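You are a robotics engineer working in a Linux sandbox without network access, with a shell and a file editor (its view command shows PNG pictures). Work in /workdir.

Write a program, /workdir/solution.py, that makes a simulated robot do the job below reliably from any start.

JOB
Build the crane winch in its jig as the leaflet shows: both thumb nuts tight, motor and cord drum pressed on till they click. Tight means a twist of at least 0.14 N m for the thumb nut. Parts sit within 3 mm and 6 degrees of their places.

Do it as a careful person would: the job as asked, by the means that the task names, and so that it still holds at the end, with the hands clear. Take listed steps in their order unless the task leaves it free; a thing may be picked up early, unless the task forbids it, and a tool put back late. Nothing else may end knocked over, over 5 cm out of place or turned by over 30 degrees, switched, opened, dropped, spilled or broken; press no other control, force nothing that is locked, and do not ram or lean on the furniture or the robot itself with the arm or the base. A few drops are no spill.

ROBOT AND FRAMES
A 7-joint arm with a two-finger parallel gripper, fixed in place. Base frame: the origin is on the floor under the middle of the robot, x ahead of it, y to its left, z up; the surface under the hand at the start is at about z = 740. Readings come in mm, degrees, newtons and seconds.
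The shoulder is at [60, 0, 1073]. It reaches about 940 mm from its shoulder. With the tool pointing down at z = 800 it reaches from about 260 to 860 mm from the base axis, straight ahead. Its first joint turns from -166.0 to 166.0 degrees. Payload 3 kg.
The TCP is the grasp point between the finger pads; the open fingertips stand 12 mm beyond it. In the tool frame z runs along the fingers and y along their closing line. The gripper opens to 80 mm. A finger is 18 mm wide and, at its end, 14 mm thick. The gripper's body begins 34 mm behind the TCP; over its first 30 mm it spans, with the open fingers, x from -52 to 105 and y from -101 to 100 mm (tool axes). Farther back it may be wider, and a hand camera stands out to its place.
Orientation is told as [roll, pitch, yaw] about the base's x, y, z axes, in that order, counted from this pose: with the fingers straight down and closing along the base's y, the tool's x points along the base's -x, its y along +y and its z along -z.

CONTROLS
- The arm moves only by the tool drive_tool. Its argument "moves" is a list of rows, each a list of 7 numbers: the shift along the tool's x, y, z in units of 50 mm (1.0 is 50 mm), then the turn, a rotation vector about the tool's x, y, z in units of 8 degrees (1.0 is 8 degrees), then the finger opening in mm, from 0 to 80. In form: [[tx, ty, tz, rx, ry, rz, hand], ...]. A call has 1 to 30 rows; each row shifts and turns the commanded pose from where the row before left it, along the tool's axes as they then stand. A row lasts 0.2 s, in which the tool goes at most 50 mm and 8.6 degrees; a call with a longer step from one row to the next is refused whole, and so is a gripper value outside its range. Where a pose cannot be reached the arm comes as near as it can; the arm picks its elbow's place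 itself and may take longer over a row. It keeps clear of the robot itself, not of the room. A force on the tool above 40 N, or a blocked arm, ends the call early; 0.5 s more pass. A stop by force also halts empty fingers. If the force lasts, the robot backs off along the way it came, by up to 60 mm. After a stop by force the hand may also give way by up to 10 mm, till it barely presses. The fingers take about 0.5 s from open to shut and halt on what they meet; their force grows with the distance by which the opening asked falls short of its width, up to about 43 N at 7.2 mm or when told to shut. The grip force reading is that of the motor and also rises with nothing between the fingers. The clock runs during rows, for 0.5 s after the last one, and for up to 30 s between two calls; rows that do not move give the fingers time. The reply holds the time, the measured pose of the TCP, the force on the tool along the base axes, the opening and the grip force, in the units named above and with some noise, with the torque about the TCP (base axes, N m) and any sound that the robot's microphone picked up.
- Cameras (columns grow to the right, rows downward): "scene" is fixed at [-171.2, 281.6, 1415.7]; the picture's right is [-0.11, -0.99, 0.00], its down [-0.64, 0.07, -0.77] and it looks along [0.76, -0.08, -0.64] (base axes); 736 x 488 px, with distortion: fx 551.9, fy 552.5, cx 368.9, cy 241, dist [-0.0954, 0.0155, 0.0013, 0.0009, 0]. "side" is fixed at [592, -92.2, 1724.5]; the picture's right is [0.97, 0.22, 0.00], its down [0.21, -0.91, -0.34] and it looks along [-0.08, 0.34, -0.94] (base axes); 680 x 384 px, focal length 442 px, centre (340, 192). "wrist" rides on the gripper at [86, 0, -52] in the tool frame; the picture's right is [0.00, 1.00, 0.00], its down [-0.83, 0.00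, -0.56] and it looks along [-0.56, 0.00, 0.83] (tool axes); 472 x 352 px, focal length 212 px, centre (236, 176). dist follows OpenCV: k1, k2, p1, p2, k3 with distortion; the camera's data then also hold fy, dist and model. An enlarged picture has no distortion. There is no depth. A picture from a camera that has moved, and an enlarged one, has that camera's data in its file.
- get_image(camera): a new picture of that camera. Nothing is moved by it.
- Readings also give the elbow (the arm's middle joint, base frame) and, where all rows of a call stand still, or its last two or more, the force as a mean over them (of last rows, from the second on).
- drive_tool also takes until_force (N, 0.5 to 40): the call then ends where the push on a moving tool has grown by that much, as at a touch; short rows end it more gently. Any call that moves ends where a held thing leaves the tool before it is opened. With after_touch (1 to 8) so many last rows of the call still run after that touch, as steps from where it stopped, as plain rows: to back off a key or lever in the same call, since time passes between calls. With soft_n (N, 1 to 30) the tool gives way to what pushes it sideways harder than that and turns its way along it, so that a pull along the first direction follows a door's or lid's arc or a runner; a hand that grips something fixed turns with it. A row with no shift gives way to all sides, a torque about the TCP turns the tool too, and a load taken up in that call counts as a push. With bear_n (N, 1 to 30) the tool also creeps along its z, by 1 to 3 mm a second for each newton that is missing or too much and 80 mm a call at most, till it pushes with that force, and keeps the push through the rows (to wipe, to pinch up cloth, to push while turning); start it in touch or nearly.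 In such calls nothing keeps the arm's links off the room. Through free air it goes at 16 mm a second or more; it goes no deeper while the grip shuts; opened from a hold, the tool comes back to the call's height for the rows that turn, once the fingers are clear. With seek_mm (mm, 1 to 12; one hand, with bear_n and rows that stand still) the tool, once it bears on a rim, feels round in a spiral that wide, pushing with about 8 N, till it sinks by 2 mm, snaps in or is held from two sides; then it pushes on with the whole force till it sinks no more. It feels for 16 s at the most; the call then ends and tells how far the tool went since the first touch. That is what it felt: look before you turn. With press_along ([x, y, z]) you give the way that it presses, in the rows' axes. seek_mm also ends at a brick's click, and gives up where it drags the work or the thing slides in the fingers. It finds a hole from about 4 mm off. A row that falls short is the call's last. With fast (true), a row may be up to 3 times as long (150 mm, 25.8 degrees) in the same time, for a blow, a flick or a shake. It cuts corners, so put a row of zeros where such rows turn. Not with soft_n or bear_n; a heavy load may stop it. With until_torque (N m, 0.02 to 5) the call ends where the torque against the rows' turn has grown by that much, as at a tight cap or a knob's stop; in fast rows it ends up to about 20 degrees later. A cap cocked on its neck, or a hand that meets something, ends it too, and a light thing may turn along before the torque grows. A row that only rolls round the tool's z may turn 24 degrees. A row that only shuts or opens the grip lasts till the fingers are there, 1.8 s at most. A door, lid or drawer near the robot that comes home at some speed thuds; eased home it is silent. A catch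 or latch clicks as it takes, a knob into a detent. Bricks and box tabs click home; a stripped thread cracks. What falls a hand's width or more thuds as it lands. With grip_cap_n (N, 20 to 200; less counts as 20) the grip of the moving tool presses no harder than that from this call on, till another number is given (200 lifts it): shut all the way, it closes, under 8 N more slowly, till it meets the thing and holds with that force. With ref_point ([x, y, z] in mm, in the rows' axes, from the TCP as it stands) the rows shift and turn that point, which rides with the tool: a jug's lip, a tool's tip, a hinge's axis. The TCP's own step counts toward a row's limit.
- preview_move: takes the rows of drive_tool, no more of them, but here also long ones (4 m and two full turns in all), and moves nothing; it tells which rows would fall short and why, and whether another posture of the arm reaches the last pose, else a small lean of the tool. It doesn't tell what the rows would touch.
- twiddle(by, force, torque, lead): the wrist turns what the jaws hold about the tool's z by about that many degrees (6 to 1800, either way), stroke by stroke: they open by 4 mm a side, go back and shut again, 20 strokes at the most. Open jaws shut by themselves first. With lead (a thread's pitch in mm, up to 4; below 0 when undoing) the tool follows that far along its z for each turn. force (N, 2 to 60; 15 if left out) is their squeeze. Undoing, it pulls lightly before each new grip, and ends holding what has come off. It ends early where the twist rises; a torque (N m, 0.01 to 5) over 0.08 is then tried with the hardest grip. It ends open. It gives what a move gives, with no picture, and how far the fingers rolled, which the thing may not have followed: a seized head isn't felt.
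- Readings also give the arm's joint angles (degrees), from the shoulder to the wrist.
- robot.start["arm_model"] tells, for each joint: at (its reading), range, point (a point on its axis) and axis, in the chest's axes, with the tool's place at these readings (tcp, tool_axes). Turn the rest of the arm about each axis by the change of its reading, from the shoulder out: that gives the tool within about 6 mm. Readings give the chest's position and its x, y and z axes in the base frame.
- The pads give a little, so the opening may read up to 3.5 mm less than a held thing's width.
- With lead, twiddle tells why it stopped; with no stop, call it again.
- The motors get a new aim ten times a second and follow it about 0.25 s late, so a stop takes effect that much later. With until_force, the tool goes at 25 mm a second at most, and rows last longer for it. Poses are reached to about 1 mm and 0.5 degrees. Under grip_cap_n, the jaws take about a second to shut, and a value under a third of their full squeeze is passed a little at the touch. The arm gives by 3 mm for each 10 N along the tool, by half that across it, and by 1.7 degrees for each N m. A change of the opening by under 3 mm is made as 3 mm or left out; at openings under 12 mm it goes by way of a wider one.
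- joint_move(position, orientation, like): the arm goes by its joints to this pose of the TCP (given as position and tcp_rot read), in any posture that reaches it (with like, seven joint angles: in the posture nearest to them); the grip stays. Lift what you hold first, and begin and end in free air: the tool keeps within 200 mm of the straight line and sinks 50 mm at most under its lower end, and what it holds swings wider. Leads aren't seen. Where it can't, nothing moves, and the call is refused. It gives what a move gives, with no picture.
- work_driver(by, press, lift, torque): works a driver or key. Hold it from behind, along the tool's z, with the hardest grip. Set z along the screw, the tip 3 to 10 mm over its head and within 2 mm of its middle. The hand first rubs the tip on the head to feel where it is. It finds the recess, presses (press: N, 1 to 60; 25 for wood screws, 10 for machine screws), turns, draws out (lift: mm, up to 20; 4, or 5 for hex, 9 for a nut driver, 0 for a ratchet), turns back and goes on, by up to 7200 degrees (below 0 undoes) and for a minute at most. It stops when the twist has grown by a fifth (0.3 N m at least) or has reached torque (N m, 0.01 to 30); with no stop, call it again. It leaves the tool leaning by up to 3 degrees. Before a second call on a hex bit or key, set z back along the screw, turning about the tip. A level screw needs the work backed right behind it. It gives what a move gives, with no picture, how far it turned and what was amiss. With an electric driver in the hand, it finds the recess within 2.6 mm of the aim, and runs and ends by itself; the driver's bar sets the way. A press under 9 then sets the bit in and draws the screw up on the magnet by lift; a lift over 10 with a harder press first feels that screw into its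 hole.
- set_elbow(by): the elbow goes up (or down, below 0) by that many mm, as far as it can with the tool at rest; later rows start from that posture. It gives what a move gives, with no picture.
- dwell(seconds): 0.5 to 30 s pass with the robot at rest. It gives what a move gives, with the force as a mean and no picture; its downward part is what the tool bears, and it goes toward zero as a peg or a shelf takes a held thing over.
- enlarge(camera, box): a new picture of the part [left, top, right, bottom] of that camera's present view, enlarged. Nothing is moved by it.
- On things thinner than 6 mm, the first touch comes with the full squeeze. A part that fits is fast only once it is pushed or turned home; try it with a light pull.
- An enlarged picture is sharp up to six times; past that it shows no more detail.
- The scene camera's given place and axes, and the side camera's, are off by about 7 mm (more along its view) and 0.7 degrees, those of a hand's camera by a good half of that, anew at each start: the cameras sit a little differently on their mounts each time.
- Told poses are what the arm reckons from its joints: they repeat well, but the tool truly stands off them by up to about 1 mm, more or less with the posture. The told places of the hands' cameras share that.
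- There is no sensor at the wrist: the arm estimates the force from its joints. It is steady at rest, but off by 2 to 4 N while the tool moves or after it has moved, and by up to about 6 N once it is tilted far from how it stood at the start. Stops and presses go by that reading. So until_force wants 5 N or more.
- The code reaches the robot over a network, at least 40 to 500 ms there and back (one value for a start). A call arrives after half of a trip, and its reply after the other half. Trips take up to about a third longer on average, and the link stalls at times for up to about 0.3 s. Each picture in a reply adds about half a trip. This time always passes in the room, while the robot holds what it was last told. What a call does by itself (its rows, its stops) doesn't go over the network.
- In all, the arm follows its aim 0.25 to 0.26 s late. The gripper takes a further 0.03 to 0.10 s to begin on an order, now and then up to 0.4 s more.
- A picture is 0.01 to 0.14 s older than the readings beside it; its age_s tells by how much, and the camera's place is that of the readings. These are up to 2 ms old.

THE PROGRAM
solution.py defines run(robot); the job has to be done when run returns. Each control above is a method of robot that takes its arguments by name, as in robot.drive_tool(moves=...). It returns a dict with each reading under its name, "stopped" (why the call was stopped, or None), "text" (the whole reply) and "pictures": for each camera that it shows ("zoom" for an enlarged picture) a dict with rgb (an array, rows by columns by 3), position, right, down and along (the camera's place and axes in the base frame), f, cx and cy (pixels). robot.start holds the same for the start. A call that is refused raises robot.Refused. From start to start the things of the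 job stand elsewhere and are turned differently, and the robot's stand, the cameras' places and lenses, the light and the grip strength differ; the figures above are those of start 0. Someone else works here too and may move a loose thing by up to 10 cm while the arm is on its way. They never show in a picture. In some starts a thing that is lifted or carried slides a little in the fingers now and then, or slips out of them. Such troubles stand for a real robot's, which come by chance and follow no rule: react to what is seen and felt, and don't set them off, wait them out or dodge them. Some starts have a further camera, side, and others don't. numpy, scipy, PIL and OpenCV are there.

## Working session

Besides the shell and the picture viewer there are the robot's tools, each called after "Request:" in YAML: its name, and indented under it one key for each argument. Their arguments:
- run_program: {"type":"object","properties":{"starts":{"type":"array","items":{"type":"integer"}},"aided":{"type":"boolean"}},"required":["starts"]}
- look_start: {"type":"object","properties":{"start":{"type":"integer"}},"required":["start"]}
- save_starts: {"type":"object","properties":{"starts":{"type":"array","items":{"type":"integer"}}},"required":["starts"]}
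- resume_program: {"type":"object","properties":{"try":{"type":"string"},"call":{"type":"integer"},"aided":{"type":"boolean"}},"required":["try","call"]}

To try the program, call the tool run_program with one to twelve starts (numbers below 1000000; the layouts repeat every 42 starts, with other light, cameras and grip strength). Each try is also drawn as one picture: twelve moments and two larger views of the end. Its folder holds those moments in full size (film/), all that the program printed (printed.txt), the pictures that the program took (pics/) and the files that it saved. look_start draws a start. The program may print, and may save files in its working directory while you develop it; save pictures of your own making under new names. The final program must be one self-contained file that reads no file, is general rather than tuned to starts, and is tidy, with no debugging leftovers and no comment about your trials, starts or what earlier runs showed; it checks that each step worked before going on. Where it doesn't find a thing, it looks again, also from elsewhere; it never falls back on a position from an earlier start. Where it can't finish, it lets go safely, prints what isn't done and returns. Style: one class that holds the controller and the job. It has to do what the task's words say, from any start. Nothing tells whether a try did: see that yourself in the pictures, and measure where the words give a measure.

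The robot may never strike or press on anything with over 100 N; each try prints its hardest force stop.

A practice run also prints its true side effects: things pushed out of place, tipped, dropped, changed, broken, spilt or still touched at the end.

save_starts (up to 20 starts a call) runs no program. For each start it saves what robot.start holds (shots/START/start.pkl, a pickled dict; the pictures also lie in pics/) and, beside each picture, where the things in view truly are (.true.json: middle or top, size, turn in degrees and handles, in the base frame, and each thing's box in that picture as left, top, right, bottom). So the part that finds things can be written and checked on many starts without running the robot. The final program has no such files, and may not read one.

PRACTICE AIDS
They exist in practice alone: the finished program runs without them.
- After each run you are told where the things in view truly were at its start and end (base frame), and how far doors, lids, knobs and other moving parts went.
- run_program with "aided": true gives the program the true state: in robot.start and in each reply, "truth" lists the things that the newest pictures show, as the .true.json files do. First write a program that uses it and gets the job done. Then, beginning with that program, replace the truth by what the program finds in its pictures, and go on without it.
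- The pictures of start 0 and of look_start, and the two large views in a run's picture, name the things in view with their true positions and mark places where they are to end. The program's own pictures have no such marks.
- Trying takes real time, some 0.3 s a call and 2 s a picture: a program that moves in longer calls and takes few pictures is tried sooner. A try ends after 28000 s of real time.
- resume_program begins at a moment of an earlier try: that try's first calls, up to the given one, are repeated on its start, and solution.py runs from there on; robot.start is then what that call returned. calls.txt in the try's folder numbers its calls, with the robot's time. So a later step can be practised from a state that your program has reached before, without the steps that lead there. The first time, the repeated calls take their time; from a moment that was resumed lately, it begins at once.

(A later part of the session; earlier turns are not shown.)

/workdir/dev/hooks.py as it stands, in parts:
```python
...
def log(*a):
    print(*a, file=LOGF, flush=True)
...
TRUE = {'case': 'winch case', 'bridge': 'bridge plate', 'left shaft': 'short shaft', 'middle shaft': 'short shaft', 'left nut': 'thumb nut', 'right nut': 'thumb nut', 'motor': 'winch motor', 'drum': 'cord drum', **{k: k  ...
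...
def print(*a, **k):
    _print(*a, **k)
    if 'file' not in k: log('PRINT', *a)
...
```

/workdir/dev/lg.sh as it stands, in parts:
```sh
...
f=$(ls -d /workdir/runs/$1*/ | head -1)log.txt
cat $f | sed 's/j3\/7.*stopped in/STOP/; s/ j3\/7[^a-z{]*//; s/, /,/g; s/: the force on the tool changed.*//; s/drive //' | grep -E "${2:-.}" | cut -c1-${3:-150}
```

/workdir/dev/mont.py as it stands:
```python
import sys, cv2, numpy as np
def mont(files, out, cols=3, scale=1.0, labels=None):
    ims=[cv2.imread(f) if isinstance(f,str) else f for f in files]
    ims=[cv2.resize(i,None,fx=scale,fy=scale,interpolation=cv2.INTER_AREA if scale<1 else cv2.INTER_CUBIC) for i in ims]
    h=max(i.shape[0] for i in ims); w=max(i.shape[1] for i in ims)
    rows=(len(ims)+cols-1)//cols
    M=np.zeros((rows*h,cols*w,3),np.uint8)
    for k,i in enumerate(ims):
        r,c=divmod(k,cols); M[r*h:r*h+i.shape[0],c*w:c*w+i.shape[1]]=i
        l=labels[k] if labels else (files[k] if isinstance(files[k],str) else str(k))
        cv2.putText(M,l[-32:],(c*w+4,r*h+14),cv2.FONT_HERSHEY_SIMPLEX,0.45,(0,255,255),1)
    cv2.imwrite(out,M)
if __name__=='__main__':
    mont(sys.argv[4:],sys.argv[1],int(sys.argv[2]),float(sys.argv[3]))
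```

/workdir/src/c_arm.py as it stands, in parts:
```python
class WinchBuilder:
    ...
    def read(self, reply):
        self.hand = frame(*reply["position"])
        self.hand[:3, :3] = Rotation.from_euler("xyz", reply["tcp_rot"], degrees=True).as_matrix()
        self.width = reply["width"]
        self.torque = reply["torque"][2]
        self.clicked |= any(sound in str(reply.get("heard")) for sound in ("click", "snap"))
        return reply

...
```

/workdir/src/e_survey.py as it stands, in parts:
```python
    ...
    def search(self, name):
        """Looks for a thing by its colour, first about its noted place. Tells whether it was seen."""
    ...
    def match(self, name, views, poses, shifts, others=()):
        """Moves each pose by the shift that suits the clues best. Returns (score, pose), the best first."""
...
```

```bash
cd /workdir && cat runs/031_start3/log.txt | sed 's/, /,/g; s/drive //; s/ F \[[^]]*\] T [-0-9.]*//; s/out of reach,approached as far as the arm can/OOR/; s/: the force on the tool changed.*//' | sed -n '/>> mount motor/,$p' | cut -c1-175 | grep -v 'TRUE in hand' | head -120
```

```text
>> mount motor
>> pick motor
#264 t552 n10  p [304.79,40.09,83.4] [-0.1,0.1,27.5] w 31.0 g 0.2 j3/7 8.3 23.1  
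    TRUE moved thumb nut [67.1,1.3,57.7] yaw -179.7 tilt 0
   fit116 tray+motor q=0.77 d [-0.38,0.83,-0.11,0.0,-0.0,0.13] at [256.6,-15.15,-0.12] 27.8 tilt 0.0
   fit117 motor q=0.73 d [-0.17,-0.13,0.07,-0.0,0.0,-0.39] at [303.87,40.66,7.96] 27.4 tilt 0.0
#267 t556 n2  p [304.09,41.08,59.9] [-0.1,0.0,27.5] w 31.0 g 0.0 j3/7 8.1 23.3  
#268 t557 n5 {'until_force': 10} p [303.79,40.78,39.8] [-0.1,0.1,27.5] w 31.0 g 0.1 j3/7 7.9 23.3  
   fit118 motor q=0.67 d [-0.18,0.09,0.31,-0.0,-0.0,-0.15] at [303.67,40.66,8.27] 27.2 tilt 0.0
#270 t560 n3  p [303.79,40.68,39.8] [-0.1,0.1,27.5] w 14.4 g 26.2 j3/7 7.9 23.3  
<< pick motor  
>> insert motor
#271 t562 n7  p [303.69,40.68,64.1] [-0.1,0.1,27.5] w 14.4 g 26.6 j3/7 8.1 23.3  
PRINT Trying again: the motor has to be gripped anew.
>> put_down
#272 t564 n4  p [303.99,40.78,90.0] [-0.1,0.1,27.5] w 14.4 g 26.5 j3/7 8.3 23.2  
#273 t569 n15  p [139.55,-149.92,43.3] [-0.1,0.1,30.4] w 14.4 g 26.5 j3/7 8.5 23.1  
#274 t571 n14 {'until_force': 6.0} p [140.15,-149.72,31.9] [-0.1,0.1,30.4] w 14.4 g 25.6 j3/7 8.0 23.5 stopped in row 9
<< put_down  
#275 t573 n3  p [140.15,-149.72,31.9] [-0.1,0.1,30.4] w 23.4 g 0.1 j3/7 8.0 23.5  
#276 t575 n5  p [139.75,-149.82,76.7] [-0.1,0.1,30.4] w 23.4 g 0.0 j3/7 10.2 21.8  
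>> comb motor
#277 t578 n7  p [98.76,-185.57,173.6] [0.1,0.2,40.2] w 80.0 g 0.0 j3/7 14.8 6.1  
    TRUE moved winch motor [141.0,-149.2,17.7] yaw 30.3 tilt 0
#279 t582 n15  p [182.26,-184.57,173.9] [0.0,0.1,140.2] w 80.0 g 0.0 j3/7 16.7 -97.4  
#281 t586 n13  p [181.94,-115.27,173.6] [-0.1,-0.2,-139.8] w 80.0 g 0.1 j3/7 27.8 -166.8  
   REC r282 motor 3d [140.0,-150.0,18.0] score 0.19 at [141.4,-149.8,19.7] tilt 3.6 yaw 33 21.0s
   fit119 motor q=0.57 d [-0.65,0.14,-1.06,-1.13,2.62,0.33] at [141.01,-149.8,-0.16] 33.8 tilt 0.8
#283 t611 n10  p [111.52,-161.3,176.6] [0.0,29.8,-159.6] w 80.0 g 0.0 j3/7 14.3 -85.8  
   REC r284 motor scan [140.0,-150.0,15.0] score 0.17 at [140.0,-149.8,15.0] tilt 30.0 yaw 30 11.4s
#285 t625 n5  p [164.66,-200.87,176.1] [0.2,29.8,-179.5] w 80.0 g 0.0 j3/7 12.5 -80.0  
   REC r286 motor scan [195.0,-200.0,15.0] score 0.23 at [134.7,-145.7,15.0] tilt 165.0 yaw -58 11.7s
#287 t640 n6  p [36.52,-211.25,177.4] [-0.2,29.8,-159.8] w 80.0 g 0.1 j3/7 15.4 -79.9  
   REC r288 motor scan [65.0,-200.0,15.0] score 0.12 at [8.0,-256.3,15.0] tilt 30.0 yaw 0 11.6s
#289 t655 n7  p [166.83,-81.66,176.0] [-0.1,29.7,-159.8] w 80.0 g 0.2 j3/7 17.2 -94.4  
   REC r290 motor scan [195.0,-70.0,15.0] score -0.02 at [154.1,-138.3,15.0] tilt 45.0 yaw -148 11.9s
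#291 t670 n6  p [36.53,-81.25,176.4] [-0.2,29.8,-159.8] w 80.0 g 0.1 j3/7 22.8 -79.9  
   REC r292 motor scan [65.0,-70.0,15.0] score 0.18 at [91.3,-4.5,15.0] tilt 150.0 yaw 90 11.0s
#293 t684 n7  p [142.75,14.3,197.1] [-0.1,-0.2,-159.6] w 80.0 g 0.0 j3/7 26.1 -135.5  
#295 t688 n15  p [101.39,-58.16,197.4] [0.3,0.0,100.2] w 80.0 g 0.0 j3/7 15.0 -42.0  
#297 t693 n15  p [37.96,-5.24,197.8] [0.0,0.0,0.4] w 80.0 g 0.0 j3/7 8.3 65.0  
   REC r298 motor 3d [91.0,-5.0,42.0] score 0.15 at [92.0,-17.8,8.7] tilt 81.1 yaw 53 27.0s
   fit120 motor q=0.21 d [-2.93,0.93,0.8,0.28,-9.68,-0.64] at [89.45,-0.41,6.76] 46.8 tilt 88.3
#299 t725 n13  p [349.18,-220.65,176.0] [-0.3,30.3,-39.8] w 80.0 g 0.0 j3/7 -4.3 46.2  
   REC r300 motor scan [325.0,-200.0,15.0] score 0.13 at [261.3,-243.1,15.0] tilt 45.0 yaw 0 8.0s
#301 t739 n23  p [309.1,-43.69,175.7] [0.1,30.0,120.3] w 80.0 g 0.1 j3/7 8.3 -56.5  
   REC r302 motor scan [325.0,-70.0,15.0] score -0.02 at [274.3,-58.3,15.0] tilt 30.0 yaw -150 7.7s
#303 t751 n13  p [-87.97,-180.61,177.2] [0.3,30.0,140.2] w 80.0 g 0.1 j3/7 26.1 -41.1  
   REC r304 motor scan [-65.0,-200.0,15.0] score 0.17 at [-95.3,-258.9,15.0] tilt 45.0 yaw 0 8.1s
#305 t763 n10  p [-68.85,-299.0,177.7] [0.3,1.4,121.6] w 80.0 g 0.0 j3/7 -62.7 -24.5  {'OOR': "row 7 (row 7: the arm would meet the robot's body; short by "}
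#306 t764 n3  p [-69.05,-299.3,177.5] [0.3,1.4,121.5] w 80.0 g 0.1 j3/7 -62.6 -24.5  {'OOR': "row 1 (row 1: the arm would meet the robot's body; short by "}
#308 t766 n16  p [-70.55,-299.21,177.6] [0.3,1.4,119.5] w 80.0 g 0.0 j3/7 -62.9 -22.0  {'OOR': "row 1 (row 1: the arm would meet the robot's body; short by "}
#309 t767 n15  p [-70.55,-299.11,177.6] [0.3,1.4,119.5] w 80.0 g 0.1 j3/7 -62.9 -22.0  {'OOR': "row 1 (row 1: the arm would meet the robot's body; short by "}
#311 t769 n16  p [-70.55,-299.11,177.7] [0.3,1.4,119.5] w 80.0 g 0.1 j3/7 -62.9 -22.0  {'OOR': "row 1 (row 1: the arm would meet the robot's body; short by "}
#312 t770 n15  p [-70.55,-299.11,177.7] [0.3,1.4,119.5] w 80.0 g 0.0 j3/7 -62.9 -22.0  {'OOR': "row 1 (row 1: the arm would meet the robot's body; short by "}
   REC r313 motor 3d [-95.0,-259.0,18.0] score 0.17 at [-105.3,-257.6,15.7] tilt 30.0 yaw 0 13.2s
   fit121 motor q=0.32 d [0.79,-0.27,-0.25,-0.32,1.21,-0.19] at [-104.98,-248.4,-0.96] 0.5 tilt 29.7
#314 t787 n15  p [60.32,-95.81,178.5] [0.1,16.9,130.3] w 80.0 g 0.1 j3/7 -90.9 -23.3  {'OOR': 'row 7 (row 7: joint 1 at its end (1 is at the shoulder); sho'}
#315 t788 n13  p [62.41,-95.29,178.4] [0.1,16.9,130.4] w 80.0 g 0.0 j3/7 -91.7 -24.0  {'OOR': 'row 1 (row 1: joint 1 at its end (1 is at the shoulder); sho'}
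   REC r316 motor scan [195.0,60.0,15.0] score -0.01 at [126.7,111.6,15.0] tilt 150.0 yaw -30 9.8s
#317 t800 n7  p [61.12,-95.5,178.5] [0.1,16.9,130.4] w 80.0 g 0.0 j3/7 -90.8 -23.3  {'OOR': 'row 1 (row 1: joint 1 at its end (1 is at the shoulder); sho'}
#318 t801 n10  p [60.72,-95.6,178.4] [-0.4,16.9,130.2] w 80.0 g 0.0 j3/7 -91.1 -23.2  {'OOR': 'row 1 (row 1: joint 1 at its end (1 is at the shoulder); sho'}
   REC r319 motor scan [-65.0,-70.0,15.0] score 0.16 at [-34.5,-36.5,15.0] tilt 30.0 yaw -15 10.3s
#320 t813 n8  p [60.62,-95.61,178.5] [-0.4,16.9,130.2] w 80.0 g 0.0 j3/7 -91.1 -23.2  {'OOR': 'row 1 (row 1: joint 1 at its end (1 is at the shoulder); sho'}
#321 t814 n11  p [60.62,-95.61,178.5] [-0.4,16.9,130.2] w 80.0 g 0.1 j3/7 -91.1 -23.2  {'OOR': 'row 1 (row 1: joint 1 at its end (1 is at the shoulder); sho'}
   REC r322 motor scan [65.0,60.0,15.0] score 0.21 at [94.7,2.8,15.0] tilt 150.0 yaw 15 9.4s
#323 t826 n11  p [62.31,-95.29,178.7] [-0.4,16.9,130.2] w 80.0 g 0.1 j3/7 -91.2 -23.4  {'OOR': 'row 1 (row 1: joint 1 at its end (1 is at the shoulder); sho'}
#324 t827 n17  p [63.21,-94.69,178.7] [-0.5,16.9,130.2] w 80.0 g 0.0 j3/7 -90.9 -23.3  {'OOR': 'row 1 (row 1: joint 1 at its end (1 is at the shoulder); sho'}
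   REC r325 motor scan [325.0,60.0,15.0] score 0.01 at [257.4,-8.4,15.0] tilt 30.0 yaw -150 3.1s
<< comb motor  
   FOUND motor at [140.8,-150.0,18.6] tilt 0.0 yaw 34
>> pick motor
=== STATE grip325 after call 325
   GRIP motor at [140.8,-150.0,18.6] tilt 0.0 yaw 34 pitch -0 roll 0 wrist 57 in-hand tilt 0 hold [0.0,0.0,33.0] (31.2,15.2) 0.1s
#326 t836 n20  p [141.05,-150.52,77.5] [-0.2,0.0,34.0] w 31.6 g 0.0 j3/7 -105.7 58.8  
   fit122 motor q=0.60 d [-0.11,-0.08,-0.25,0.0,0.0,-2.31] at [140.75,-150.09,-0.42] 31.5 tilt 0.0
=== STATE grip327 after call 327
   GRIP motor at [140.7,-150.1,18.3] tilt 0.0 yaw 32 pitch 0 roll 0 wrist 59 in-hand tilt 0 hold [0.0,0.0,33.0] (31.2,15.2) 0.1s
#328 t838 n2  p [140.65,-150.02,52.7] [-0.2,0.1,31.8] w 31.6 g 0.1 j3/7 -109.0 61.9  
#329 t840 n5 {'until_force': 10} p [140.95,-149.82,33.2] [-0.2,0.1,31.8] w 31.6 g 0.0 j3/7 -111.5 62.4  
   fit123 motor q=0.62 d [-0.17,0.56,0.32,0.0,-0.0,-0.83] at [140.31,-149.7,-0.1] 30.7 tilt 0.0
#331 t843 n3  p [140.85,-149.82,33.2] [-0.2,0.1,31.8] w 14.4 g 25.8 j3/7 -111.5 62.4  
<< pick motor  
>> insert motor
#332 t845 n7  p [140.75,-150.02,57.8] [-0.2,0.1,31.8] w 14.4 g 26.0 j3/7 -108.5 61.7  
#333 t848 n15  p [25.07,-54.72,102.1] [-0.5,0.1,12.8] w 14.4 g 26.5 j3/7 -91.7 97.1  {'OOR': 'row 9 (row 9: joint 1 at its end (1 is at the shoulder); sho'}
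#334 t850 n7  p [23.06,-53.53,102.0] [-0.5,0.1,12.0] w 14.4 g 26.1 j3/7 -90.0 97.9  {'OOR': 'row 1 (row 1: joint 1,2 at its end (1 is at the shoulder); '}
PRINT Trying again: the motor was held up on its way.
>> put_down
#335 t851 n4  p [24.16,-54.53,121.4] [-0.1,0.2,12.0] w 0.0 g 21.1 j3/7 -89.7 98.1 stopped in row 4: the held thing left the tool; the commanded pose is  
#336 t853 n3  p [24.17,-54.63,121.4] [-0.1,0.3,12.0] w 10.0 g 0.1 j3/7 -89.7 98.1  
#337 t855 n5  p [23.76,-54.33,166.3] [0.0,0.3,12.0] w 10.0 g 0.1 j3/7 -88.5 97.3  
>> comb motor
#338 t857 n5  p [-27.52,-73.04,188.7] [0.2,0.1,20.1] w 80.0 g 0.1 j3/7 -84.3 95.1  
    TRUE moved winch motor [58.5,-66.7,9.7] yaw -118.7 tilt 90
#340 t862 n15  p [50.75,-101.47,188.6] [0.2,-0.1,120.2] w 80.0 g 0.0 j3/7 -83.8 -14.7  
#342 t866 n15  p [62.3,-43.39,188.6] [0.1,0.0,-168.8] w 80.0 g 0.1 j3/7 -91.8 -89.0  {'OOR': 'row 10 (row 10: joint 1 at its end (1 is at the shoulder); s'}
#343 t867 n6  p [63.59,-42.79,189.8] [-0.1,0.3,-167.6] w 80.0 g 0.0 j3/7 -91.7 -90.2  {'OOR': 'row 1 (row 1: joint 1 at its end (1 is at the shoulder); sho'}
   REC r344 motor 3d [24.0,-55.0,33.0] score 0.12 at [36.3,-37.8,11.0] tilt 59.6 yaw 24 23.7s
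   fit124 motor q=0.22 d [1.41,1.85,-2.05,-7.4,8.61,-1.22] at [18.39,-35.38,1.4] 29.5 tilt 62.9
#345 t894 n8  p [-5.27,-65.01,176.6] [0.1,30.0,-159.9] w 80.0 g 0.0 j3/7 -89.8 -69.2  
   REC r346 motor scan [24.0,-55.0,15.0] score 0.30 at [61.2,-69.0,15.0] tilt 30.0 yaw 150 11.1s
#347 t909 n10  p [115.26,-69.07,178.4] [0.1,0.0,180.0] w 80.0 g 0.0 j3/7 -94.2 -84.4  
#349 t913 n15  p [51.88,-122.76,178.1] [0.2,-0.3,80.2] w 80.0 g 0.1 j3/7 -91.3 17.3  
#351 t918 n15  p [11.46,-54.5,179.2] [0.2,0.4,-15.9] w 80.0 g 0.1 j3/7 -96.4 118.7  {'OOR': 'row 13 (row 13: joint 1,7 at its end (1 is at the shoulder)'}
#352 t919 n3  p [11.57,-54.9,179.7] [0.2,0.3,-16.4] w 80.0 g 0.1 j3/7 -96.3 119.0  {'OOR': 'row 1 (row 1: joint 1,7 at its end (1 is at the shoulder); '}
   REC r353 motor 3d [61.0,-69.0,23.0] score 0.27 at [59.2,-68.4,10.6] tilt 89.8 yaw 117 20.2s
   fit125 motor q=0.58 d [-0.35,-0.19,-0.24,-1.16,-1.93,1.57] at [42.43,-59.41,10.49] 116.8 tilt 90.7
<< comb motor  
   FOUND motor at [58.9,-68.3,10.2] tilt 90.0 yaw -63
>> pick motor
=== STATE grip353 after call 353
PRINT Trying again: the hand cannot get at the motor.
#354 t942 n5  p [12.07,-54.9,224.8] [0.2,0.4,-16.4] w 80.0 g 0.2 j3/7 -91.1 114.0  
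>> comb motor
#355 t945 n7  p [4.15,-68.45,182.7] [0.1,-0.1,0.5] w 80.0 g 0.0 j3/7 -95.9 99.7  
#357 t949 n15  p [68.57,-121.26,182.6] [0.0,-0.2,100.3] w 80.0 g 0.0 j3/7 -89.9 -2.1  
#359 t954 n15  p [109.64,-49.61,182.8] [0.0,0.0,-159.8] w 80.0 g 0.1 j3/7 -91.9 -102.6  
   REC r360 motor 3d [59.0,-68.0,27.0] score 0.27 at [59.6,-69.0,11.5] tilt 72.5 yaw 113 13.4s
   fit126 motor q=0.47 d [-0.81,-1.89,-0.8,9.88,-4.9,3.84] at [43.67,-59.14,6.93] 121.4 tilt 81.8
```

```bash
cd /workdir && cat > dev/lv.sh <<'E'
#!/bin/bash
# lv.sh RUN_startN 'from-regex' 'to-regex' [max lines] [width]: compact log range
cat /workdir/runs/$1/log.txt | sed 's/, /,/g; s/drive //; s/ T [-0-9.]* w/ w/; s/ j3\/7 [-0-9.]* [-0-9.]*//; s/out of reach,approached as far as the arm can/OOR/; s/: the force on the tool changed.*//; s/until_force/uf/; s/stopped in row/STOP/' | uniq | sed -n "/$2/,/$3/p" | cut -c1-${5:-150} | head -${4:-60}
E
chmod +x dev/lv.sh; dev/lv.sh 031_start11 '>> mount drum' 'does not go' 48; echo ...; dev/lv.sh 031_start11 '^#40[3-9]' 'zzz' 400 | grep -v '^#\|fit' | head -30
```

```text
>> mount drum
>> pick drum
#320 t512 n9  p [82.3,79.66,63.7] [0.1,0.1,105.1] F [-0.3,-1.6,1.6] w 45.5 g 0.2  
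   fit152 drum q=0.52 d [-0.77,-2.42,0.07,-0.0,-0.0,-0.0] at [81.23,77.58,0.07] -0.0 tilt 0.0
#322 t514 n3  p [80.96,77.75,33.6] [0.1,0.1,105.1] F [-1.4,-1.0,0.4] w 45.5 g 0.2  
#323 t516 n5 {'uf': 10} p [80.82,77.46,13.8] [0.1,0.1,105.1] F [0.1,-1.7,0.4] w 45.5 g 0.2  
   fit153 drum q=0.51 d [0.15,0.24,-0.0,0.0,0.0,-0.0] at [81.38,77.82,0.07] -0.0 tilt 0.0
#325 t518 n3  p [81.24,77.32,14.0] [0.1,0.1,105.1] F [-0.4,-2.5,0.6] w 29.0 g 39.0  
<< pick drum  
>> insert drum
#326 t520 n7  p [81.46,77.25,39.0] [0.0,0.0,105.1] F [0.3,-2.0,0.2] w 28.1 g 39.0  
#327 t523 n14  p [30.65,1.0,123.4] [0.2,0.1,164.7] F [0.5,-1.8,0.4] w 28.1 g 38.4  
    TRUE in hand [2.1,-0.5,-19.0] tilt 2 mine [0.5,-0.0,-1.9] tilt 0.1
   fit154 drum q=0.23 d [0.12,0.09,0.58,-0.05,-0.01,0.0] at [30.07,1.05,110.05] 59.6 tilt 0.0
   fit155 drum q=0.21 d [0.0,0.08,0.73,-0.07,-0.27,0.01] at [30.13,1.05,110.21] 59.6 tilt 0.3
   fit156 drum q=0.24 d [0.72,0.07,0.02,0.11,1.47,0.0] at [29.84,1.1,109.48] 59.6 tilt 1.5
   fit157 case+bridge q=0.68 d [0.24,-0.03,-0.09,-0.05,0.0,0.07] at [0.78,0.92,10.07] 0.0 tilt 0.3
   fit158 long shaft q=0.82 d [0.0,-0.03,0.0,0.31,0.14,-0.0] at [30.78,0.92,13.29] 0.0 tilt 0.1
#330 t527 n8  p [31.58,0.09,87.9] [0.2,0.1,164.7] F [0.4,-1.7,1.1] w 28.1 g 38.9  
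    TRUE in hand [2.3,-0.7,-18.5] tilt 2 mine [0.5,-0.0,-1.9] tilt 0.1
   fit159 drum q=0.21 d [0.16,0.24,0.92,0.21,0.01,0.01] at [30.91,-0.06,74.89] 59.6 tilt 0.3
   fit160 drum q=0.21 d [0.0,0.21,1.11,-0.04,1.68,0.01] at [31.48,-0.12,75.07] 59.6 tilt 1.7
   fit161 drum q=0.23 d [1.07,0.24,0.04,0.17,1.19,0.02] at [30.31,0.12,74.01] 59.6 tilt 1.2
   fit162 case+bridge q=0.69 d [-0.25,-0.19,-0.56,-0.06,0.02,0.11] at [0.53,0.73,9.51] 0.1 tilt 0.3
#333 t530 n7  p [31.22,0.58,88.6] [0.2,0.1,164.7] F [0.2,-1.4,1.9] w 28.1 g 39.1  
#334 t532 n9 {'uf': 6.0} p [31.71,1.36,86.7] [0.2,0.1,164.7] F [-0.2,-1.3,2.0] w 28.1 g 39.0 STOP 6
#335 t533 n3  p [29.74,0.22,87.1] [0.6,0.3,165.4] F [0.6,-1.2,0.8] w 28.1 g 38.8  
    TRUE in hand [1.9,-0.8,-18.7] tilt 1 mine [0.5,-0.0,-1.9] tilt 0.5
   fit163 drum q=0.23 d [0.08,0.15,0.44,0.19,-0.02,0.01] at [29.19,0.04,73.61] 60.3 tilt 0.7
   fit164 drum q=0.22 d [0.0,0.13,0.54,0.26,0.11,0.01] at [29.29,0.01,73.72] 60.3 tilt 0.8
   fit165 drum q=0.23 d [0.52,0.12,0.02,0.32,-0.02,0.01] at [28.77,0.15,73.19] 60.3 tilt 0.8
   fit166 case+bridge q=0.70 d [-0.8,-0.3,-0.21,-0.05,0.0,-0.15] at [-0.27,0.42,9.29] -0.0 tilt 0.4
#338 t536 n7  p [29.38,0.86,87.2] [0.6,0.3,165.4] F [0.7,-2.7,0.5] w 28.1 g 39.1  
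#339 t537 n8 {'uf': 6.0} p [29.52,1.42,86.9] [0.6,0.3,165.4] F [0.0,-2.3,1.3] w 28.1 g 38.5 STOP 4
#340 t539 n3  p [30.52,-0.55,86.8] [0.5,0.3,164.9] F [1.5,-0.7,1.2] w 28.1 g 39.1  
    TRUE in hand [2.0,-0.8,-18.4] tilt 1 mine [0.5,-0.0,-1.9] tilt 0.4
   fit167 drum q=0.23 d [0.14,0.05,0.79,0.18,0.01,0.0] at [29.95,-0.6,73.66] 59.8 tilt 0.6
   fit168 drum q=0.23 d [0.0,0.05,0.98,0.1,0.25,0.0] at [30.14,-0.62,73.85] 59.8 tilt 0.7
   fit169 drum q=0.23 d [0.93,0.02,0.02,0.25,0.3,0.0] at [29.26,-0.39,72.89] 59.8 tilt 0.8
   fit170 case+bridge q=0.73 d [-0.13,-0.07,-0.12,-0.01,-0.0,-0.15] at [-0.4,0.35,9.18] -0.2 tilt 0.4
#343 t542 n7  p [31.15,0.37,86.6] [0.6,0.3,164.9] F [0.7,-1.6,2.0] w 28.1 g 38.9  
#344 t544 n7  p [31.36,-0.27,86.9] [0.5,0.3,164.9] F [0.4,-1.7,1.9] w 28.1 g 38.8  
#345 t545 n8 {'uf': 6.0} p [31.43,-0.06,86.9] [0.6,0.3,164.9] F [0.1,-2.4,1.6] w 28.1 g 38.3 STOP 4
#346 t546 n3  p [30.16,-0.48,86.9] [0.5,0.4,164.9] F [2.0,-3.5,2.5] w 28.1 g 38.6  
    TRUE in hand [1.7,-0.8,-18.5] tilt 1 mine [0.5,-0.0,-1.9] tilt 0.5
   fit171 drum q=0.23 d [0.13,0.03,0.66,0.09,-0.0,0.0] at [29.63,-0.49,73.63] 59.8 tilt 0.6
   fit172 drum q=0.23 d [0.0,0.01,0.83,0.06,0.18,0.0] at [29.81,-0.51,73.8] 59.8 tilt 0.7
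   fit173 drum q=0.24 d [0.76,0.01,0.05,0.26,0.15,0.0] at [29.05,-0.36,73.01] 59.8 tilt 0.8
...
    TRUE in hand [2.1,-0.7,-18.4] tilt 2 mine [0.5,-0.0,-1.9] tilt 0.4
PRINT Trying again: the drum does not go in.
>> put_down
<< put_down  
>> comb drum
    TRUE moved cord drum [-35.7,-149.5,12.4] yaw -3.8 tilt 0
   REC r421 drum 3d [-35.0,-150.0,15.0] score 0.45 at [-35.8,-151.1,11.7] tilt 0.0 yaw 45 5.3s
<< comb drum  
   FOUND drum at [-35.8,-150.8,11.6] tilt 0.0 yaw 84
>> pick drum
=== STATE grip421 after call 421
   GRIP drum at [-35.8,-150.8,11.6] tilt 0.0 yaw 84 pitch -0 roll 0 wrist 105 in-hand tilt 0 hold [-0.0,0.0,14.0] (46,30) 0.3s
=== STATE grip423 after call 423
   GRIP drum at [-36.2,-150.6,12.2] tilt 0.0 yaw 84 pitch -0 roll -0 wrist 105 in-hand tilt 0 hold [0.0,-0.0,14.0] (46,30) 0.3s
<< pick drum  
>> insert drum
    TRUE in hand [0.2,1.0,-1.5] tilt 1 mine [0.7,-0.0,-1.9] tilt 0.7
    TRUE in hand [0.1,0.5,-1.3] tilt 1 mine [0.8,-0.5,-1.8] tilt 0.8
>> press_home drum
    HEARD snap
<< press_home drum True gap 0.0
<< insert drum  gap 0.0
>> check_seat drum
    TRUE moved cord drum [29.5,2.7,67.4] yaw 3.2 tilt 0
<< check_seat drum  
<< mount drum  
=== STATE drum after call 445
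PRINT The winch is built.
```

```bash
cd /workdir && dev/lv.sh 031_start48 '^#28 ' '^#72' 75
```

```text
#28 t68 n22  p [-236.33,60.93,123.6] [-0.3,-10.3,145.8] F [0.2,1.3,0.7] w 0.0 g 21.4 STOP 7: the held thing left the tool; the commanded pose is  
PRINT Trying again: the case slipped out of the fingers.
#29 t70 n3  p [-236.18,60.51,123.5] [-0.3,-10.2,145.7] F [1.1,-1.3,0.1] w 9.9 g 0.1  
#30 t72 n5  p [-235.9,60.93,168.2] [-0.3,-10.3,145.7] F [-1.0,1.1,-0.9] w 9.9 g 0.0  
>> comb case
#31 t73 n5  p [-198.2,34.41,175.9] [-0.2,0.0,144.7] F [0.2,0.5,-0.5] w 79.8 g 0.0  
    TRUE moved winch case [-282.5,72.3,22.5] yaw -31.1 tilt 0
#33 t77 n15  p [-280.87,27.3,176.3] [0.2,0.0,45.1] F [0.1,0.8,-1.5] w 79.8 g 0.0  
#35 t83 n27  p [-219.31,114.71,176.1] [0.0,0.2,-115.0] F [-0.7,0.8,-0.8] w 79.8 g 0.2  
   REC r36 case 3d [-243.0,65.0,20.0] score 0.29 at [-268.3,64.5,22.7] tilt 1.7 yaw 150 13.4s
   fit10 case q=0.50 d [-1.98,1.12,-0.27,0.2,-1.11,-1.42] at [-271.17,64.99,-0.5] 148.7 tilt 0.6
<< comb case  
   FOUND case at [-267.1,62.5,22.5] tilt 0.0 yaw 149
>> pick case
=== STATE grip36 after call 36
   GRIP case at [-267.1,62.5,22.5] tilt 0.0 yaw 149 pitch -0 roll 0 wrist -11 in-hand tilt 0 hold [0.0,0.0,13.8] (72,56) 1.3s
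#37 t103 n18  p [-271.03,65.46,85.4] [-0.2,0.2,148.7] F [-0.7,1.4,-2.0] w 71.8 g 0.1  
   fit11 case q=0.57 d [-1.23,-0.1,0.14,0.0,-0.0,-0.15] at [-270.27,64.53,-0.31] 148.5 tilt 0.0
=== STATE grip38 after call 38
   GRIP case at [-266.0,61.9,22.6] tilt 0.0 yaw 149 pitch -0 roll 0 wrist -11 in-hand tilt 0 hold [0.0,0.0,13.8] (72,56) 1.5s
#39 t106 n4  p [-269.69,64.97,33.2] [-0.2,0.2,148.6] F [-0.4,0.6,0.0] w 71.8 g 0.1  
#40 t108 n5 {'uf': 10} p [-270.4,64.4,13.6] [-0.2,0.2,148.7] F [-0.1,0.7,-0.5] w 71.8 g 0.0  
   fit12 case q=0.45 d [0.38,0.02,0.36,-0.0,-0.0,0.01] at [-270.61,64.71,0.05] 148.5 tilt 0.0
#42 t110 n3  p [-270.33,64.33,13.7] [-0.2,0.2,148.7] F [0.0,0.8,-0.5] w 55.5 g 30.6  
<< pick case  
>> insert case
#43 t112 n7  p [-270.4,64.83,38.3] [-0.2,0.2,148.7] F [0.7,1.0,-1.3] w 55.5 g 30.7  
#44 t118 n27  p [0.36,0.68,42.9] [-0.3,0.2,0.5] F [-0.9,0.0,-1.6] w 55.4 g 30.1  
    TRUE in hand [15.4,0.1,5.7] tilt 2 mine [-4.5,-0.0,9.2] tilt 0.1
   fit13 case q=0.41 d [-0.15,0.03,-2.2,-0.53,0.59,-0.58] at [0.5,0.55,27.05] -0.3 tilt 0.9
   fit14 case q=0.43 d [0.0,0.81,-2.16,0.07,0.8,0.97] at [0.6,1.48,27.09] 1.3 tilt 0.8
   fit15 case q=0.46 d [1.44,1.58,-0.43,0.04,2.39,0.23] at [1.65,2.25,28.82] 0.6 tilt 2.4
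   fit16 jig q=0.97 d [-0.4,0.32,-0.2,0.0,-0.06,0.01] at [-0.4,0.32,-0.2] 0.0 tilt 0.1
#47 t121 n4  p [0.07,0.82,35.8] [0.3,-0.7,0.7] F [-0.6,0.8,-1.7] w 55.4 g 30.8  
    TRUE in hand [15.8,-0.0,5.5] tilt 1 mine [-4.6,0.1,7.1] tilt 0.3
   fit17 case q=0.43 d [-0.15,1.04,-2.06,0.23,0.59,0.91] at [0.45,2.07,20.11] 1.4 tilt 0.8
   fit18 case q=0.43 d [0.0,1.0,-2.17,0.21,0.69,0.87] at [0.58,2.02,20.0] 1.4 tilt 0.7
   fit19 case q=0.46 d [1.56,1.86,-0.43,0.02,2.29,0.15] at [1.72,2.83,21.76] 0.7 tilt 1.5
   fit20 jig q=0.91 d [-0.02,0.2,0.24,-0.01,-0.02,-0.01] at [-0.42,0.53,0.03] 0.0 tilt 0.1
#50 t124 n6  p [-0.49,0.4,35.6] [-0.4,-0.7,-0.8] F [-1.5,0.2,-0.7] w 55.4 g 30.4  
#51 t126 n7  p [-0.57,-0.8,35.4] [-0.4,-0.7,-0.8] F [-0.7,0.5,-1.4] w 55.4 g 30.6  
#52 t128 n7  p [-0.85,-0.94,35.6] [-0.4,-0.6,-0.9] F [-1.0,0.7,-1.3] w 55.4 g 30.3  
#53 t130 n8 {'uf': 6.0} p [-0.28,-0.24,33.2] [-0.5,-0.9,-0.9] F [0.7,0.6,-0.5] w 55.4 g 30.7 STOP 6
#54 t131 n2  p [-0.78,-0.87,38.3] [-0.6,-0.6,-0.9] F [-1.5,0.4,-0.9] w 55.4 g 30.7  
#55 t132 n3  p [-0.35,-0.88,35.2] [-0.4,0.0,-0.4] F [-0.1,0.0,-2.5] w 55.4 g 30.4  
    TRUE in hand [15.4,-0.2,6.3] tilt 0 mine [-4.6,0.9,7.2] tilt 0.4
   fit21 case q=0.45 d [0.1,0.29,-2.39,-0.09,0.02,0.04] at [0.23,-0.66,19.16] -0.5 tilt 0.3
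   fit22 case q=0.49 d [0.0,0.36,-2.82,-0.0,0.45,0.15] at [0.04,-0.58,18.73] -0.4 tilt 0.3
   fit23 case q=0.42 d [4.05,1.38,-0.22,0.23,1.28,0.14] at [3.89,0.48,21.34] -0.4 tilt 1.1
   fit24 jig q=0.93 d [-0.03,-0.19,-0.05,-0.01,0.01,0.02] at [-0.45,0.33,-0.02] 0.0 tilt 0.1
#58 t136 n6  p [-0.57,-0.52,35.1] [0.0,0.3,0.1] F [-1.6,-0.6,-2.9] w 55.4 g 30.3  
#59 t138 n7  p [0.5,0.96,35.4] [0.0,0.3,0.1] F [-1.1,-0.3,-1.9] w 55.4 g 30.5  
#60 t140 n7  p [-0.63,0.26,35.2] [0.0,0.3,0.1] F [-1.7,0.5,-2.0] w 55.4 g 30.5  
#61 t142 n7 {'uf': 6.0} p [-0.56,0.04,29.7] [-0.1,0.1,0.3] F [-0.7,0.1,-0.4] w 55.4 g 30.6 STOP 7
#62 t144 n5 {'uf': 6} p [-1.27,0.47,29.9] [-0.1,0.1,0.3] F [0.1,-0.1,-0.7] w 55.4 g 30.5 STOP 3
#63 t145 n5 {'uf': 9} p [-1.69,0.33,29.6] [-0.1,0.1,0.3] F [-1.2,0.6,0.5] w 55.4 g 30.1 STOP 4
#64 t146 n5 {'uf': 12} p [-1.27,0.61,29.6] [-0.1,0.1,0.3] F [-0.8,-0.1,-1.4] w 55.4 g 30.3 STOP 5
#65 t158 n3 {'bear_n': 9,'seek_mm': 2.5,'press_along': [-0.001745328365898309,0.001745325707611866,0.9999969538288951]} p [-4.66,0.34,29.4] [0.7,-0.1,
    TEXT mean force: [0.04,0.39,5.59] | torque: [0.23,-0.26,-0.18] | the tool went since the first touch: [-2.8,2.1,-0.2] | STOP 3: it sank and bears 
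#66 t160 n3  p [-4.81,-0.09,39.1] [0.7,-0.1,1.3] F [-0.2,0.3,-2.3] w 55.4 g 31.0  
#67 t161 n3  p [-1.77,-0.87,35.8] [0.1,0.1,0.3] F [-0.1,-0.3,-1.1] w 55.4 g 30.8  
    TRUE in hand [14.0,-0.4,6.7] tilt 3 mine [-4.4,0.3,6.8] tilt 0.2
   fit25 case q=0.41 d [-0.22,0.77,-1.43,0.09,-0.43,-0.96] at [-1.43,-0.01,20.74] -0.8 tilt 0.7
   fit26 case q=0.48 d [0.0,0.35,-2.53,-0.16,-2.54,-0.23] at [-0.7,-0.47,19.66] -0.1 tilt 2.6
   fit27 case q=0.43 d [5.03,1.21,-0.07,0.13,-1.89,-0.49] at [4.16,0.46,22.12] -0.4 tilt 2.0
   fit28 jig q=0.81 d [0.16,0.04,-0.11,0.01,0.01,-0.01] at [-0.29,0.38,-0.12] 0.0 tilt 0.1
#70 t164 n6  p [-1.41,-0.8,35.0] [-0.2,0.5,1.2] F [-0.1,0.3,-1.3] w 55.4 g 30.9  
#71 t166 n7  p [-1.48,-0.73,34.8] [-0.2,0.5,1.2] F [-0.6,-0.4,-1.0] w 55.4 g 30.6  
#72 t168 n7  p [-1.56,-1.08,34.9] [-0.3,0.7,1.3] F [0.1,0.1,-0.2] w 55.4 g 30.4  
```

```bash
cd /workdir && cat > dev/recs.py <<'E'
import sys,re,glob,numpy as np
TR={'case': 'winch case', 'bridge': 'bridge plate', 'left shaft': 'short shaft', 'middle shaft': 'short shaft', 'left nut': 'thumb nut', 'right nut': 'thumb nut', 'motor': 'winch motor', 'drum': 'cord drum'}
for d in sorted(glob.glob(f'/workdir/runs/{sys.argv[1]}*/')):
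    L=open(d+'log.txt').read().split('\n'); last={}; prev=None
    for i,l in enumerate(L):
        m=re.match(r'\s+TRUE moved (.*?) (\[.*\]) yaw (\S+) tilt (\S+)',l)
        if m: last[m[1]]=(np.array(eval(m[2])),m[4])
        m=re.match(r'\s+REC (r\d+) (.*?) 3d (\[.*?\]) score (\S+) at (\[.*?\]) tilt (\S+) yaw \S+ (\S+)',l)
        if m:
            q=re.search(r'q=(\S+)',L[i+1]); t=last.get(TR.get(m[2],m[2]))
            e=np.linalg.norm(t[0]-eval(m[5])) if t else -1
            s=f"{d[-9:-1]:9} {m[1]} {m[2]:11} score {m[4]} q {q[1] if q else ''} moved {np.linalg.norm((np.array(eval(m[3]))-eval(m[5]))[:2]):3.0f} err {e:5.1f} tilt {m[6]:>5} true {t[1] if t else '?':>3} {m[7]}"
            print(s)
E
python dev/recs.py 031; for p in case shaft gear bridge nut motor spacer drum; do :; done
python - <<'E'
import re,glob,numpy as np,collections
Q=collections.defaultdict(list)
for f in glob.glob('/workdir/runs/031*/log.txt'):
    L=open(f).read().split('\n'); cur=None; qs=[]; ins=False
    for l in L:
        if l.startswith('>> insert'): cur=l[10:]; ins=True
        if l.startswith(('<< insert','PRINT')): ins=False
        m=re.match(r'\s+fit\d+ (.*?) q=(\S+)',l)
        if m and ins:
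            if m[1] in ('jig','case','case+bridge') and not (m[1]=='case' and cur=='case'):
                if qs: Q[cur].append(max(qs)); 
                qs=[]
            elif m[1].split()[-1]==cur.split()[-1]: qs.append(float(m[2]))
for k,v in Q.items(): print(k,len(v),np.round(np.percentile(v,[0,10,25,50,90]),2))
E
```

```text
_start11  r199 left nut    score 0.01 q 0.14 moved  23 err  34.1 tilt  16.8 true 180 3.6s
_start11  r207 left nut    score 0.45 q 0.77 moved   3 err   2.5 tilt 174.6 true 180 2.4s
_start11  r223 left nut    score 0.39 q 0.66 moved   4 err   1.2 tilt  90.5 true  90 3.0s
_start11  r239 left nut    score 0.48 q 0.86 moved   2 err   2.1 tilt   7.6 true   0 2.8s
_start11  r421 drum        score 0.45 q 0.77 moved   1 err   1.7 tilt   0.0 true   0 5.3s
_start14  r205 left nut    score 0.46 q 0.76 moved  26 err   0.9 tilt 175.1 true 180 6.2s
_start14  r221 left nut    score 0.43 q 0.77 moved   7 err   0.9 tilt  90.4 true  90 3.2s
_start14  r234 left nut    score 0.45 q 0.88 moved  19 err   1.0 tilt   7.0 true   0 3.4s
_start14  r250 left nut    score 0.07 q 0.29 moved  11 err 131.0 tilt  55.8 true 180 5.4s
_start14  r258 left nut    score 0.16 q 0.44 moved  11 err 192.6 tilt  87.3 true 180 6.0s
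_start14  r270 left nut    score 0.45 q 0.81 moved   3 err   1.0 tilt 178.5 true 180 2.0s
_start14  r286 left nut    score 0.39 q 0.75 moved   3 err   0.9 tilt  84.9 true  90 2.3s
_start14  r302 left nut    score 0.44 q 0.89 moved   9 err   0.8 tilt   5.0 true   0 3.2s
_start14  r382 spacer      score 0.12 q 0.33 moved  18 err  90.4 tilt  96.1 true  90 3.0s
_start14  r390 spacer      score 0.03 q 0.47 moved   6 err  86.6 tilt  84.1 true  90 3.1s
_start14  r398 spacer      score 0.14 q 0.44 moved   0 err  94.0 tilt  90.0 true  90 3.0s
_start14  r410 spacer      score 0.31 q 0.62 moved   6 err   1.1 tilt  91.4 true  90 3.7s
_start14  r417 spacer      score 0.30 q 0.66 moved   0 err   1.1 tilt  93.3 true  90 3.4s
_start14  r424 spacer      score 0.30 q 0.64 moved   1 err   0.9 tilt  91.7 true  90 5.0s
_start14  r431 spacer      score 0.30 q 0.79 moved   1 err   1.0 tilt  90.5 true  90 4.9s
_start14  r438 spacer      score 0.30 q 0.72 moved   1 err   1.2 tilt  89.0 true  90 4.4s
_start14  r445 spacer      score 0.31 q 0.74 moved   1 err   0.7 tilt  91.5 true  90 3.7s
_start14  r452 spacer      score 0.31 q 0.78 moved   0 err   0.9 tilt  90.0 true  90 4.8s
_start14  r459 spacer      score 0.31 q 0.77 moved   1 err   0.4 tilt  89.8 true  90 3.9s
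_start14  r466 spacer      score 0.32 q 0.76 moved   0 err   0.7 tilt  91.1 true  90 4.5s
1_start3  r210 left nut    score 0.35 q 0.66 moved  15 err   1.3 tilt  89.2 true  90 3.4s
1_start3  r227 left nut    score 0.47 q 0.77 moved   3 err   2.0 tilt   7.0 true   0 2.7s
1_start3  r282 motor       score 0.19 q 0.57 moved   1 err   2.1 tilt   3.6 true   0 21.0s
1_start3  r298 motor       score 0.15 q 0.21 moved  13 err 140.5 tilt  81.1 true   0 27.0s
1_start3  r313 motor       score 0.17 q 0.32 moved  10 err 269.1 tilt  30.0 true   0 13.2s
1_start3  r344 motor       score 0.12 q 0.22 moved  21 err  36.5 tilt  59.6 true  90 23.7s
1_start3  r353 motor       score 0.27 q 0.58 moved   2 err   2.0 tilt  89.8 true  90 20.2s
1_start3  r360 motor       score 0.27 q 0.47 moved   1 err   3.1 tilt  72.5 true  90 13.4s
1_start3  r367 motor       score 0.26 q 0.57 moved   1 err   1.9 tilt  90.6 true  90 14.9s
1_start3  r378 motor       score 0.22 q 0.50 moved  17 err  52.8 tilt  43.1 true  90 27.3s
1_start3  r386 motor       score 0.29 q 0.60 moved   1 err   2.0 tilt  87.1 true  90 23.4s
1_start3  r393 motor       score 0.29 q 0.63 moved   2 err   2.3 tilt  90.1 true  90 22.5s
1_start3  r400 motor       score 0.28 q 0.62 moved   0 err   1.7 tilt  91.9 true  90 18.3s
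1_start3  r407 motor       score 0.28 q 0.65 moved   0 err   1.8 tilt  87.3 true  90 22.3s
1_start3  r414 motor       score 0.29 q 0.68 moved   0 err   1.5 tilt  93.0 true  90 18.1s
1_start4  r273 spacer      score 0.51 q 0.85 moved   1 err   0.4 tilt   6.8 true   0 1.1s
_start48  r36 case        score 0.29 q 0.50 moved  25 err  16.2 tilt   1.7 true   0 13.4s
_start48  r167 case        score 0.38 q 0.75 moved  21 err   1.2 tilt   0.2 true   0 11.7s
_start48  r186 case        score 0.30 q 0.76 moved  11 err   2.2 tilt   0.0 true   0 11.5s
_start53  r279 drum        score 0.44 q 0.52 moved   6 err  -1.0 tilt   1.5 true   ? 3.9s
1_start6  r267 spacer      score 0.51 q 0.93 moved   2 err   1.0 tilt   9.1 true   0 1.3s
case 39 [0.4  0.46 0.52 0.73 0.82]
left shaft 24 [0.47 0.74 0.81 0.84 0.9 ]
middle shaft 24 [0.55 0.67 0.68 0.79 0.86]
long shaft 24 [0.71 0.76 0.8  0.82 0.86]
red gear 25 [0.57 0.63 0.66 0.7  0.79]
green gear 24 [0.47 0.55 0.61 0.66 0.77]
white gear 26 [0.49 0.54 0.69 0.72 0.8 ]
bridge 24 [0.57 0.62 0.64 0.68 0.73]
left nut 24 [0.7  0.71 0.75 0.77 0.82]
right nut 24 [0.65 0.75 0.78 0.8  0.83]
motor 24 [0.57 0.63 0.66 0.68 0.73]
spacer 20 [0.49 0.54 0.57 0.61 0.65]
drum 35 [0.22 0.23 0.24 0.54 0.65]
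```

```bash
cd /workdir && cat dev/off.py | head -50; ls runs/031_start14 | grep -E 'state_grip|r4' | head -30; grep -E 'FOUND|TRUE moved spacer' runs/031_start14/log.txt | tail -4; python -c "
import cv2
a=cv2.imread('runs/031_start14/r417.jpg'); b=cv2.imread('runs/031_start3/r367.jpg'); print(a.shape,b.shape)
w=1500; f=lambda m: cv2.resize(m,(w,int(m.shape[0]*w/m.shape[1])))
cv2.imwrite('dev/m1.png',cv2.vconcat([f(a),f(b)]))"
```

```text
# offline harness
import sys,pickle,glob,json,time
sys.path.insert(0,'/workdir/dev')
from mont import mont
import os
src=''.join(open(f).read() for f in sorted(glob.glob('/workdir/src/[a-y]_*.py')))
if 'class WinchBuilder' not in src: src=src.replace('    # ------------------------------------------------------------------ pictures','class WinchBuilder:\n    #',1)
exec(compile(src,'winch','exec'))
def blank():
    w=WinchBuilder.__new__(WinchBuilder); w.mount_error=np.eye(4); w.pose={}; w.random=np.random.default_rng(0); w.width=80; w.held=None
    return w
def LP(w,run,n):
    f=glob.glob(f'/workdir/runs/{run}/v{n:03d}_*.pkl')[0]
    p,r=pickle.load(open(f,'rb')); w.width=r['width']; return w.develop(p)
def overlay(w,pic,body,others=(),k=1.5):
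    im=cv2.resize(np.clip(pic.image,0,255).astype('u1')[...,::-1],None,fx=k,fy=k,interpolation=cv2.INTER_CUBIC)
    uv,n,_,_=w.edges(pic,body,others,np.eye(4))
    if len(uv):
        off,cl=w.nearest_edges(pic.image,uv,n,1.5)
        for a,o,c in zip(uv,off,cl):
            cv2.circle(im,tuple(np.round(((a+.5)*k-.5)*16).astype(int)),13,(255,255,0) if abs(o)<1 and c>.4 else (255,0,255),-1,cv2.LINE_AA,4)
    return im[::-1,::-1].copy()
def truth(s):
    out={}
    for f in glob.glob(f'/workdir/shots/{s}/pics/*.true.json'):
        for t in json.load(open(f))['things']: out[(t['name'],tuple(t['centre']))]=t
    return list(out.values())
def LF(run,n):
    d=pickle.load(open(glob.glob(f'/workdir/runs/{run}*/f{n:03d}.pkl')[0],'rb'))
    mk=lambda L:[([globals()[x[0]](*x[1:]) for x in s],p) for s,p in L]
    d['body'],d['others']=mk(d['body']),mk(d['others'])
    d['pictures']=[Picture(*p)._replace(image=cv2.imdecode(p[3],1).astype('f4')) for p in d['pictures']]
    w=blank(); w.mount_error=d['mount']; w.floor=d['floor']
    return w,d
def refine(cases,make,P,spread,sd=0.4,quiet=False,show=None,hunt=True):
    """cases: list of (w,picture,pose,others); make(P)->shape; joint LSQ of P and each pose."""
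    P=dict(P); P0=dict(P); keys=list(P); spread=np.maximum(spread,1e-4); n=len(keys)
    poses=[(w.fit([(make(P),T)],[p],spread,T,o)[0] if hunt else np.eye(4))@T for w,p,T,o in cases]
    for reach in (4,3,3,2,2,1.5,1.5):
        A=np.diag(np.r_[[sd**-2.]*n,np.tile(spread**-2,len(cases))]); 
        g=np.r_[[(P0[k]-P[k])/sd**2 for k in keys],np.concatenate([-untwist(inv(c[2])@T)/spread**2 for c,T in zip(cases,poses)])]; qs=[]
        for i,((w,p,_,o),T) in enumerate(zip(cases,poses)):
            uv,nr,sl,sc=w.edges(p,[(make(P),T)],o,T); J=np.zeros((len(uv),len(g)))
            for j,k in enumerate(keys):
                u2=w.edges(p,[(make({**P,k:P[k]+1e-7}),T)],o,T)[0]
                if len(u2)==len(uv): J[:,j]=((u2-uv)*nr).sum(1)/1e-7
            J[:,n+6*i:n+6*i+6]=np.einsum('ni,nij->nj',nr,sl)
            off,cl=w.nearest_edges(p.image,uv,nr,reach); wt=cl/(1+(off/(.5*reach))**2)**2/1.0
            A+=(J.T*wt)@J; g+=(J.T*wt)@off; qs.append(round(float((cl*(abs(off)<1)).mean()),2))
        x=np.linalg.solve(A,g)
r400.jpg
r400.pkl
r402.jpg
r402.pkl
r404.jpg
r404.pkl
r410.jpg
r410.pkl
r417.jpg
r417.pkl
r424.jpg
r424.pkl
r431.jpg
r431.pkl
r438.jpg
r438.pkl
r445.jpg
r445.pkl
r452.jpg
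r452.pkl
r459.jpg
r459.pkl
r466.jpg
r466.pkl
state_grip205.pkl
state_grip221.pkl
state_grip234.pkl
state_grip236.pkl
state_grip270.pkl
state_grip286.pkl
   FOUND spacer at [-51.4, -26.7, 29.4] tilt 90.0 yaw -149
   FOUND spacer at [-51.4, -26.7, 29.5] tilt 90.0 yaw -150
   FOUND spacer at [-51.2, -26.6, 29.7] tilt 90.0 yaw -149
   FOUND spacer at [-51.2, -26.7, 29.3] tilt 90.0 yaw -149
(352, 1416, 3) (352, 1416, 3)
```

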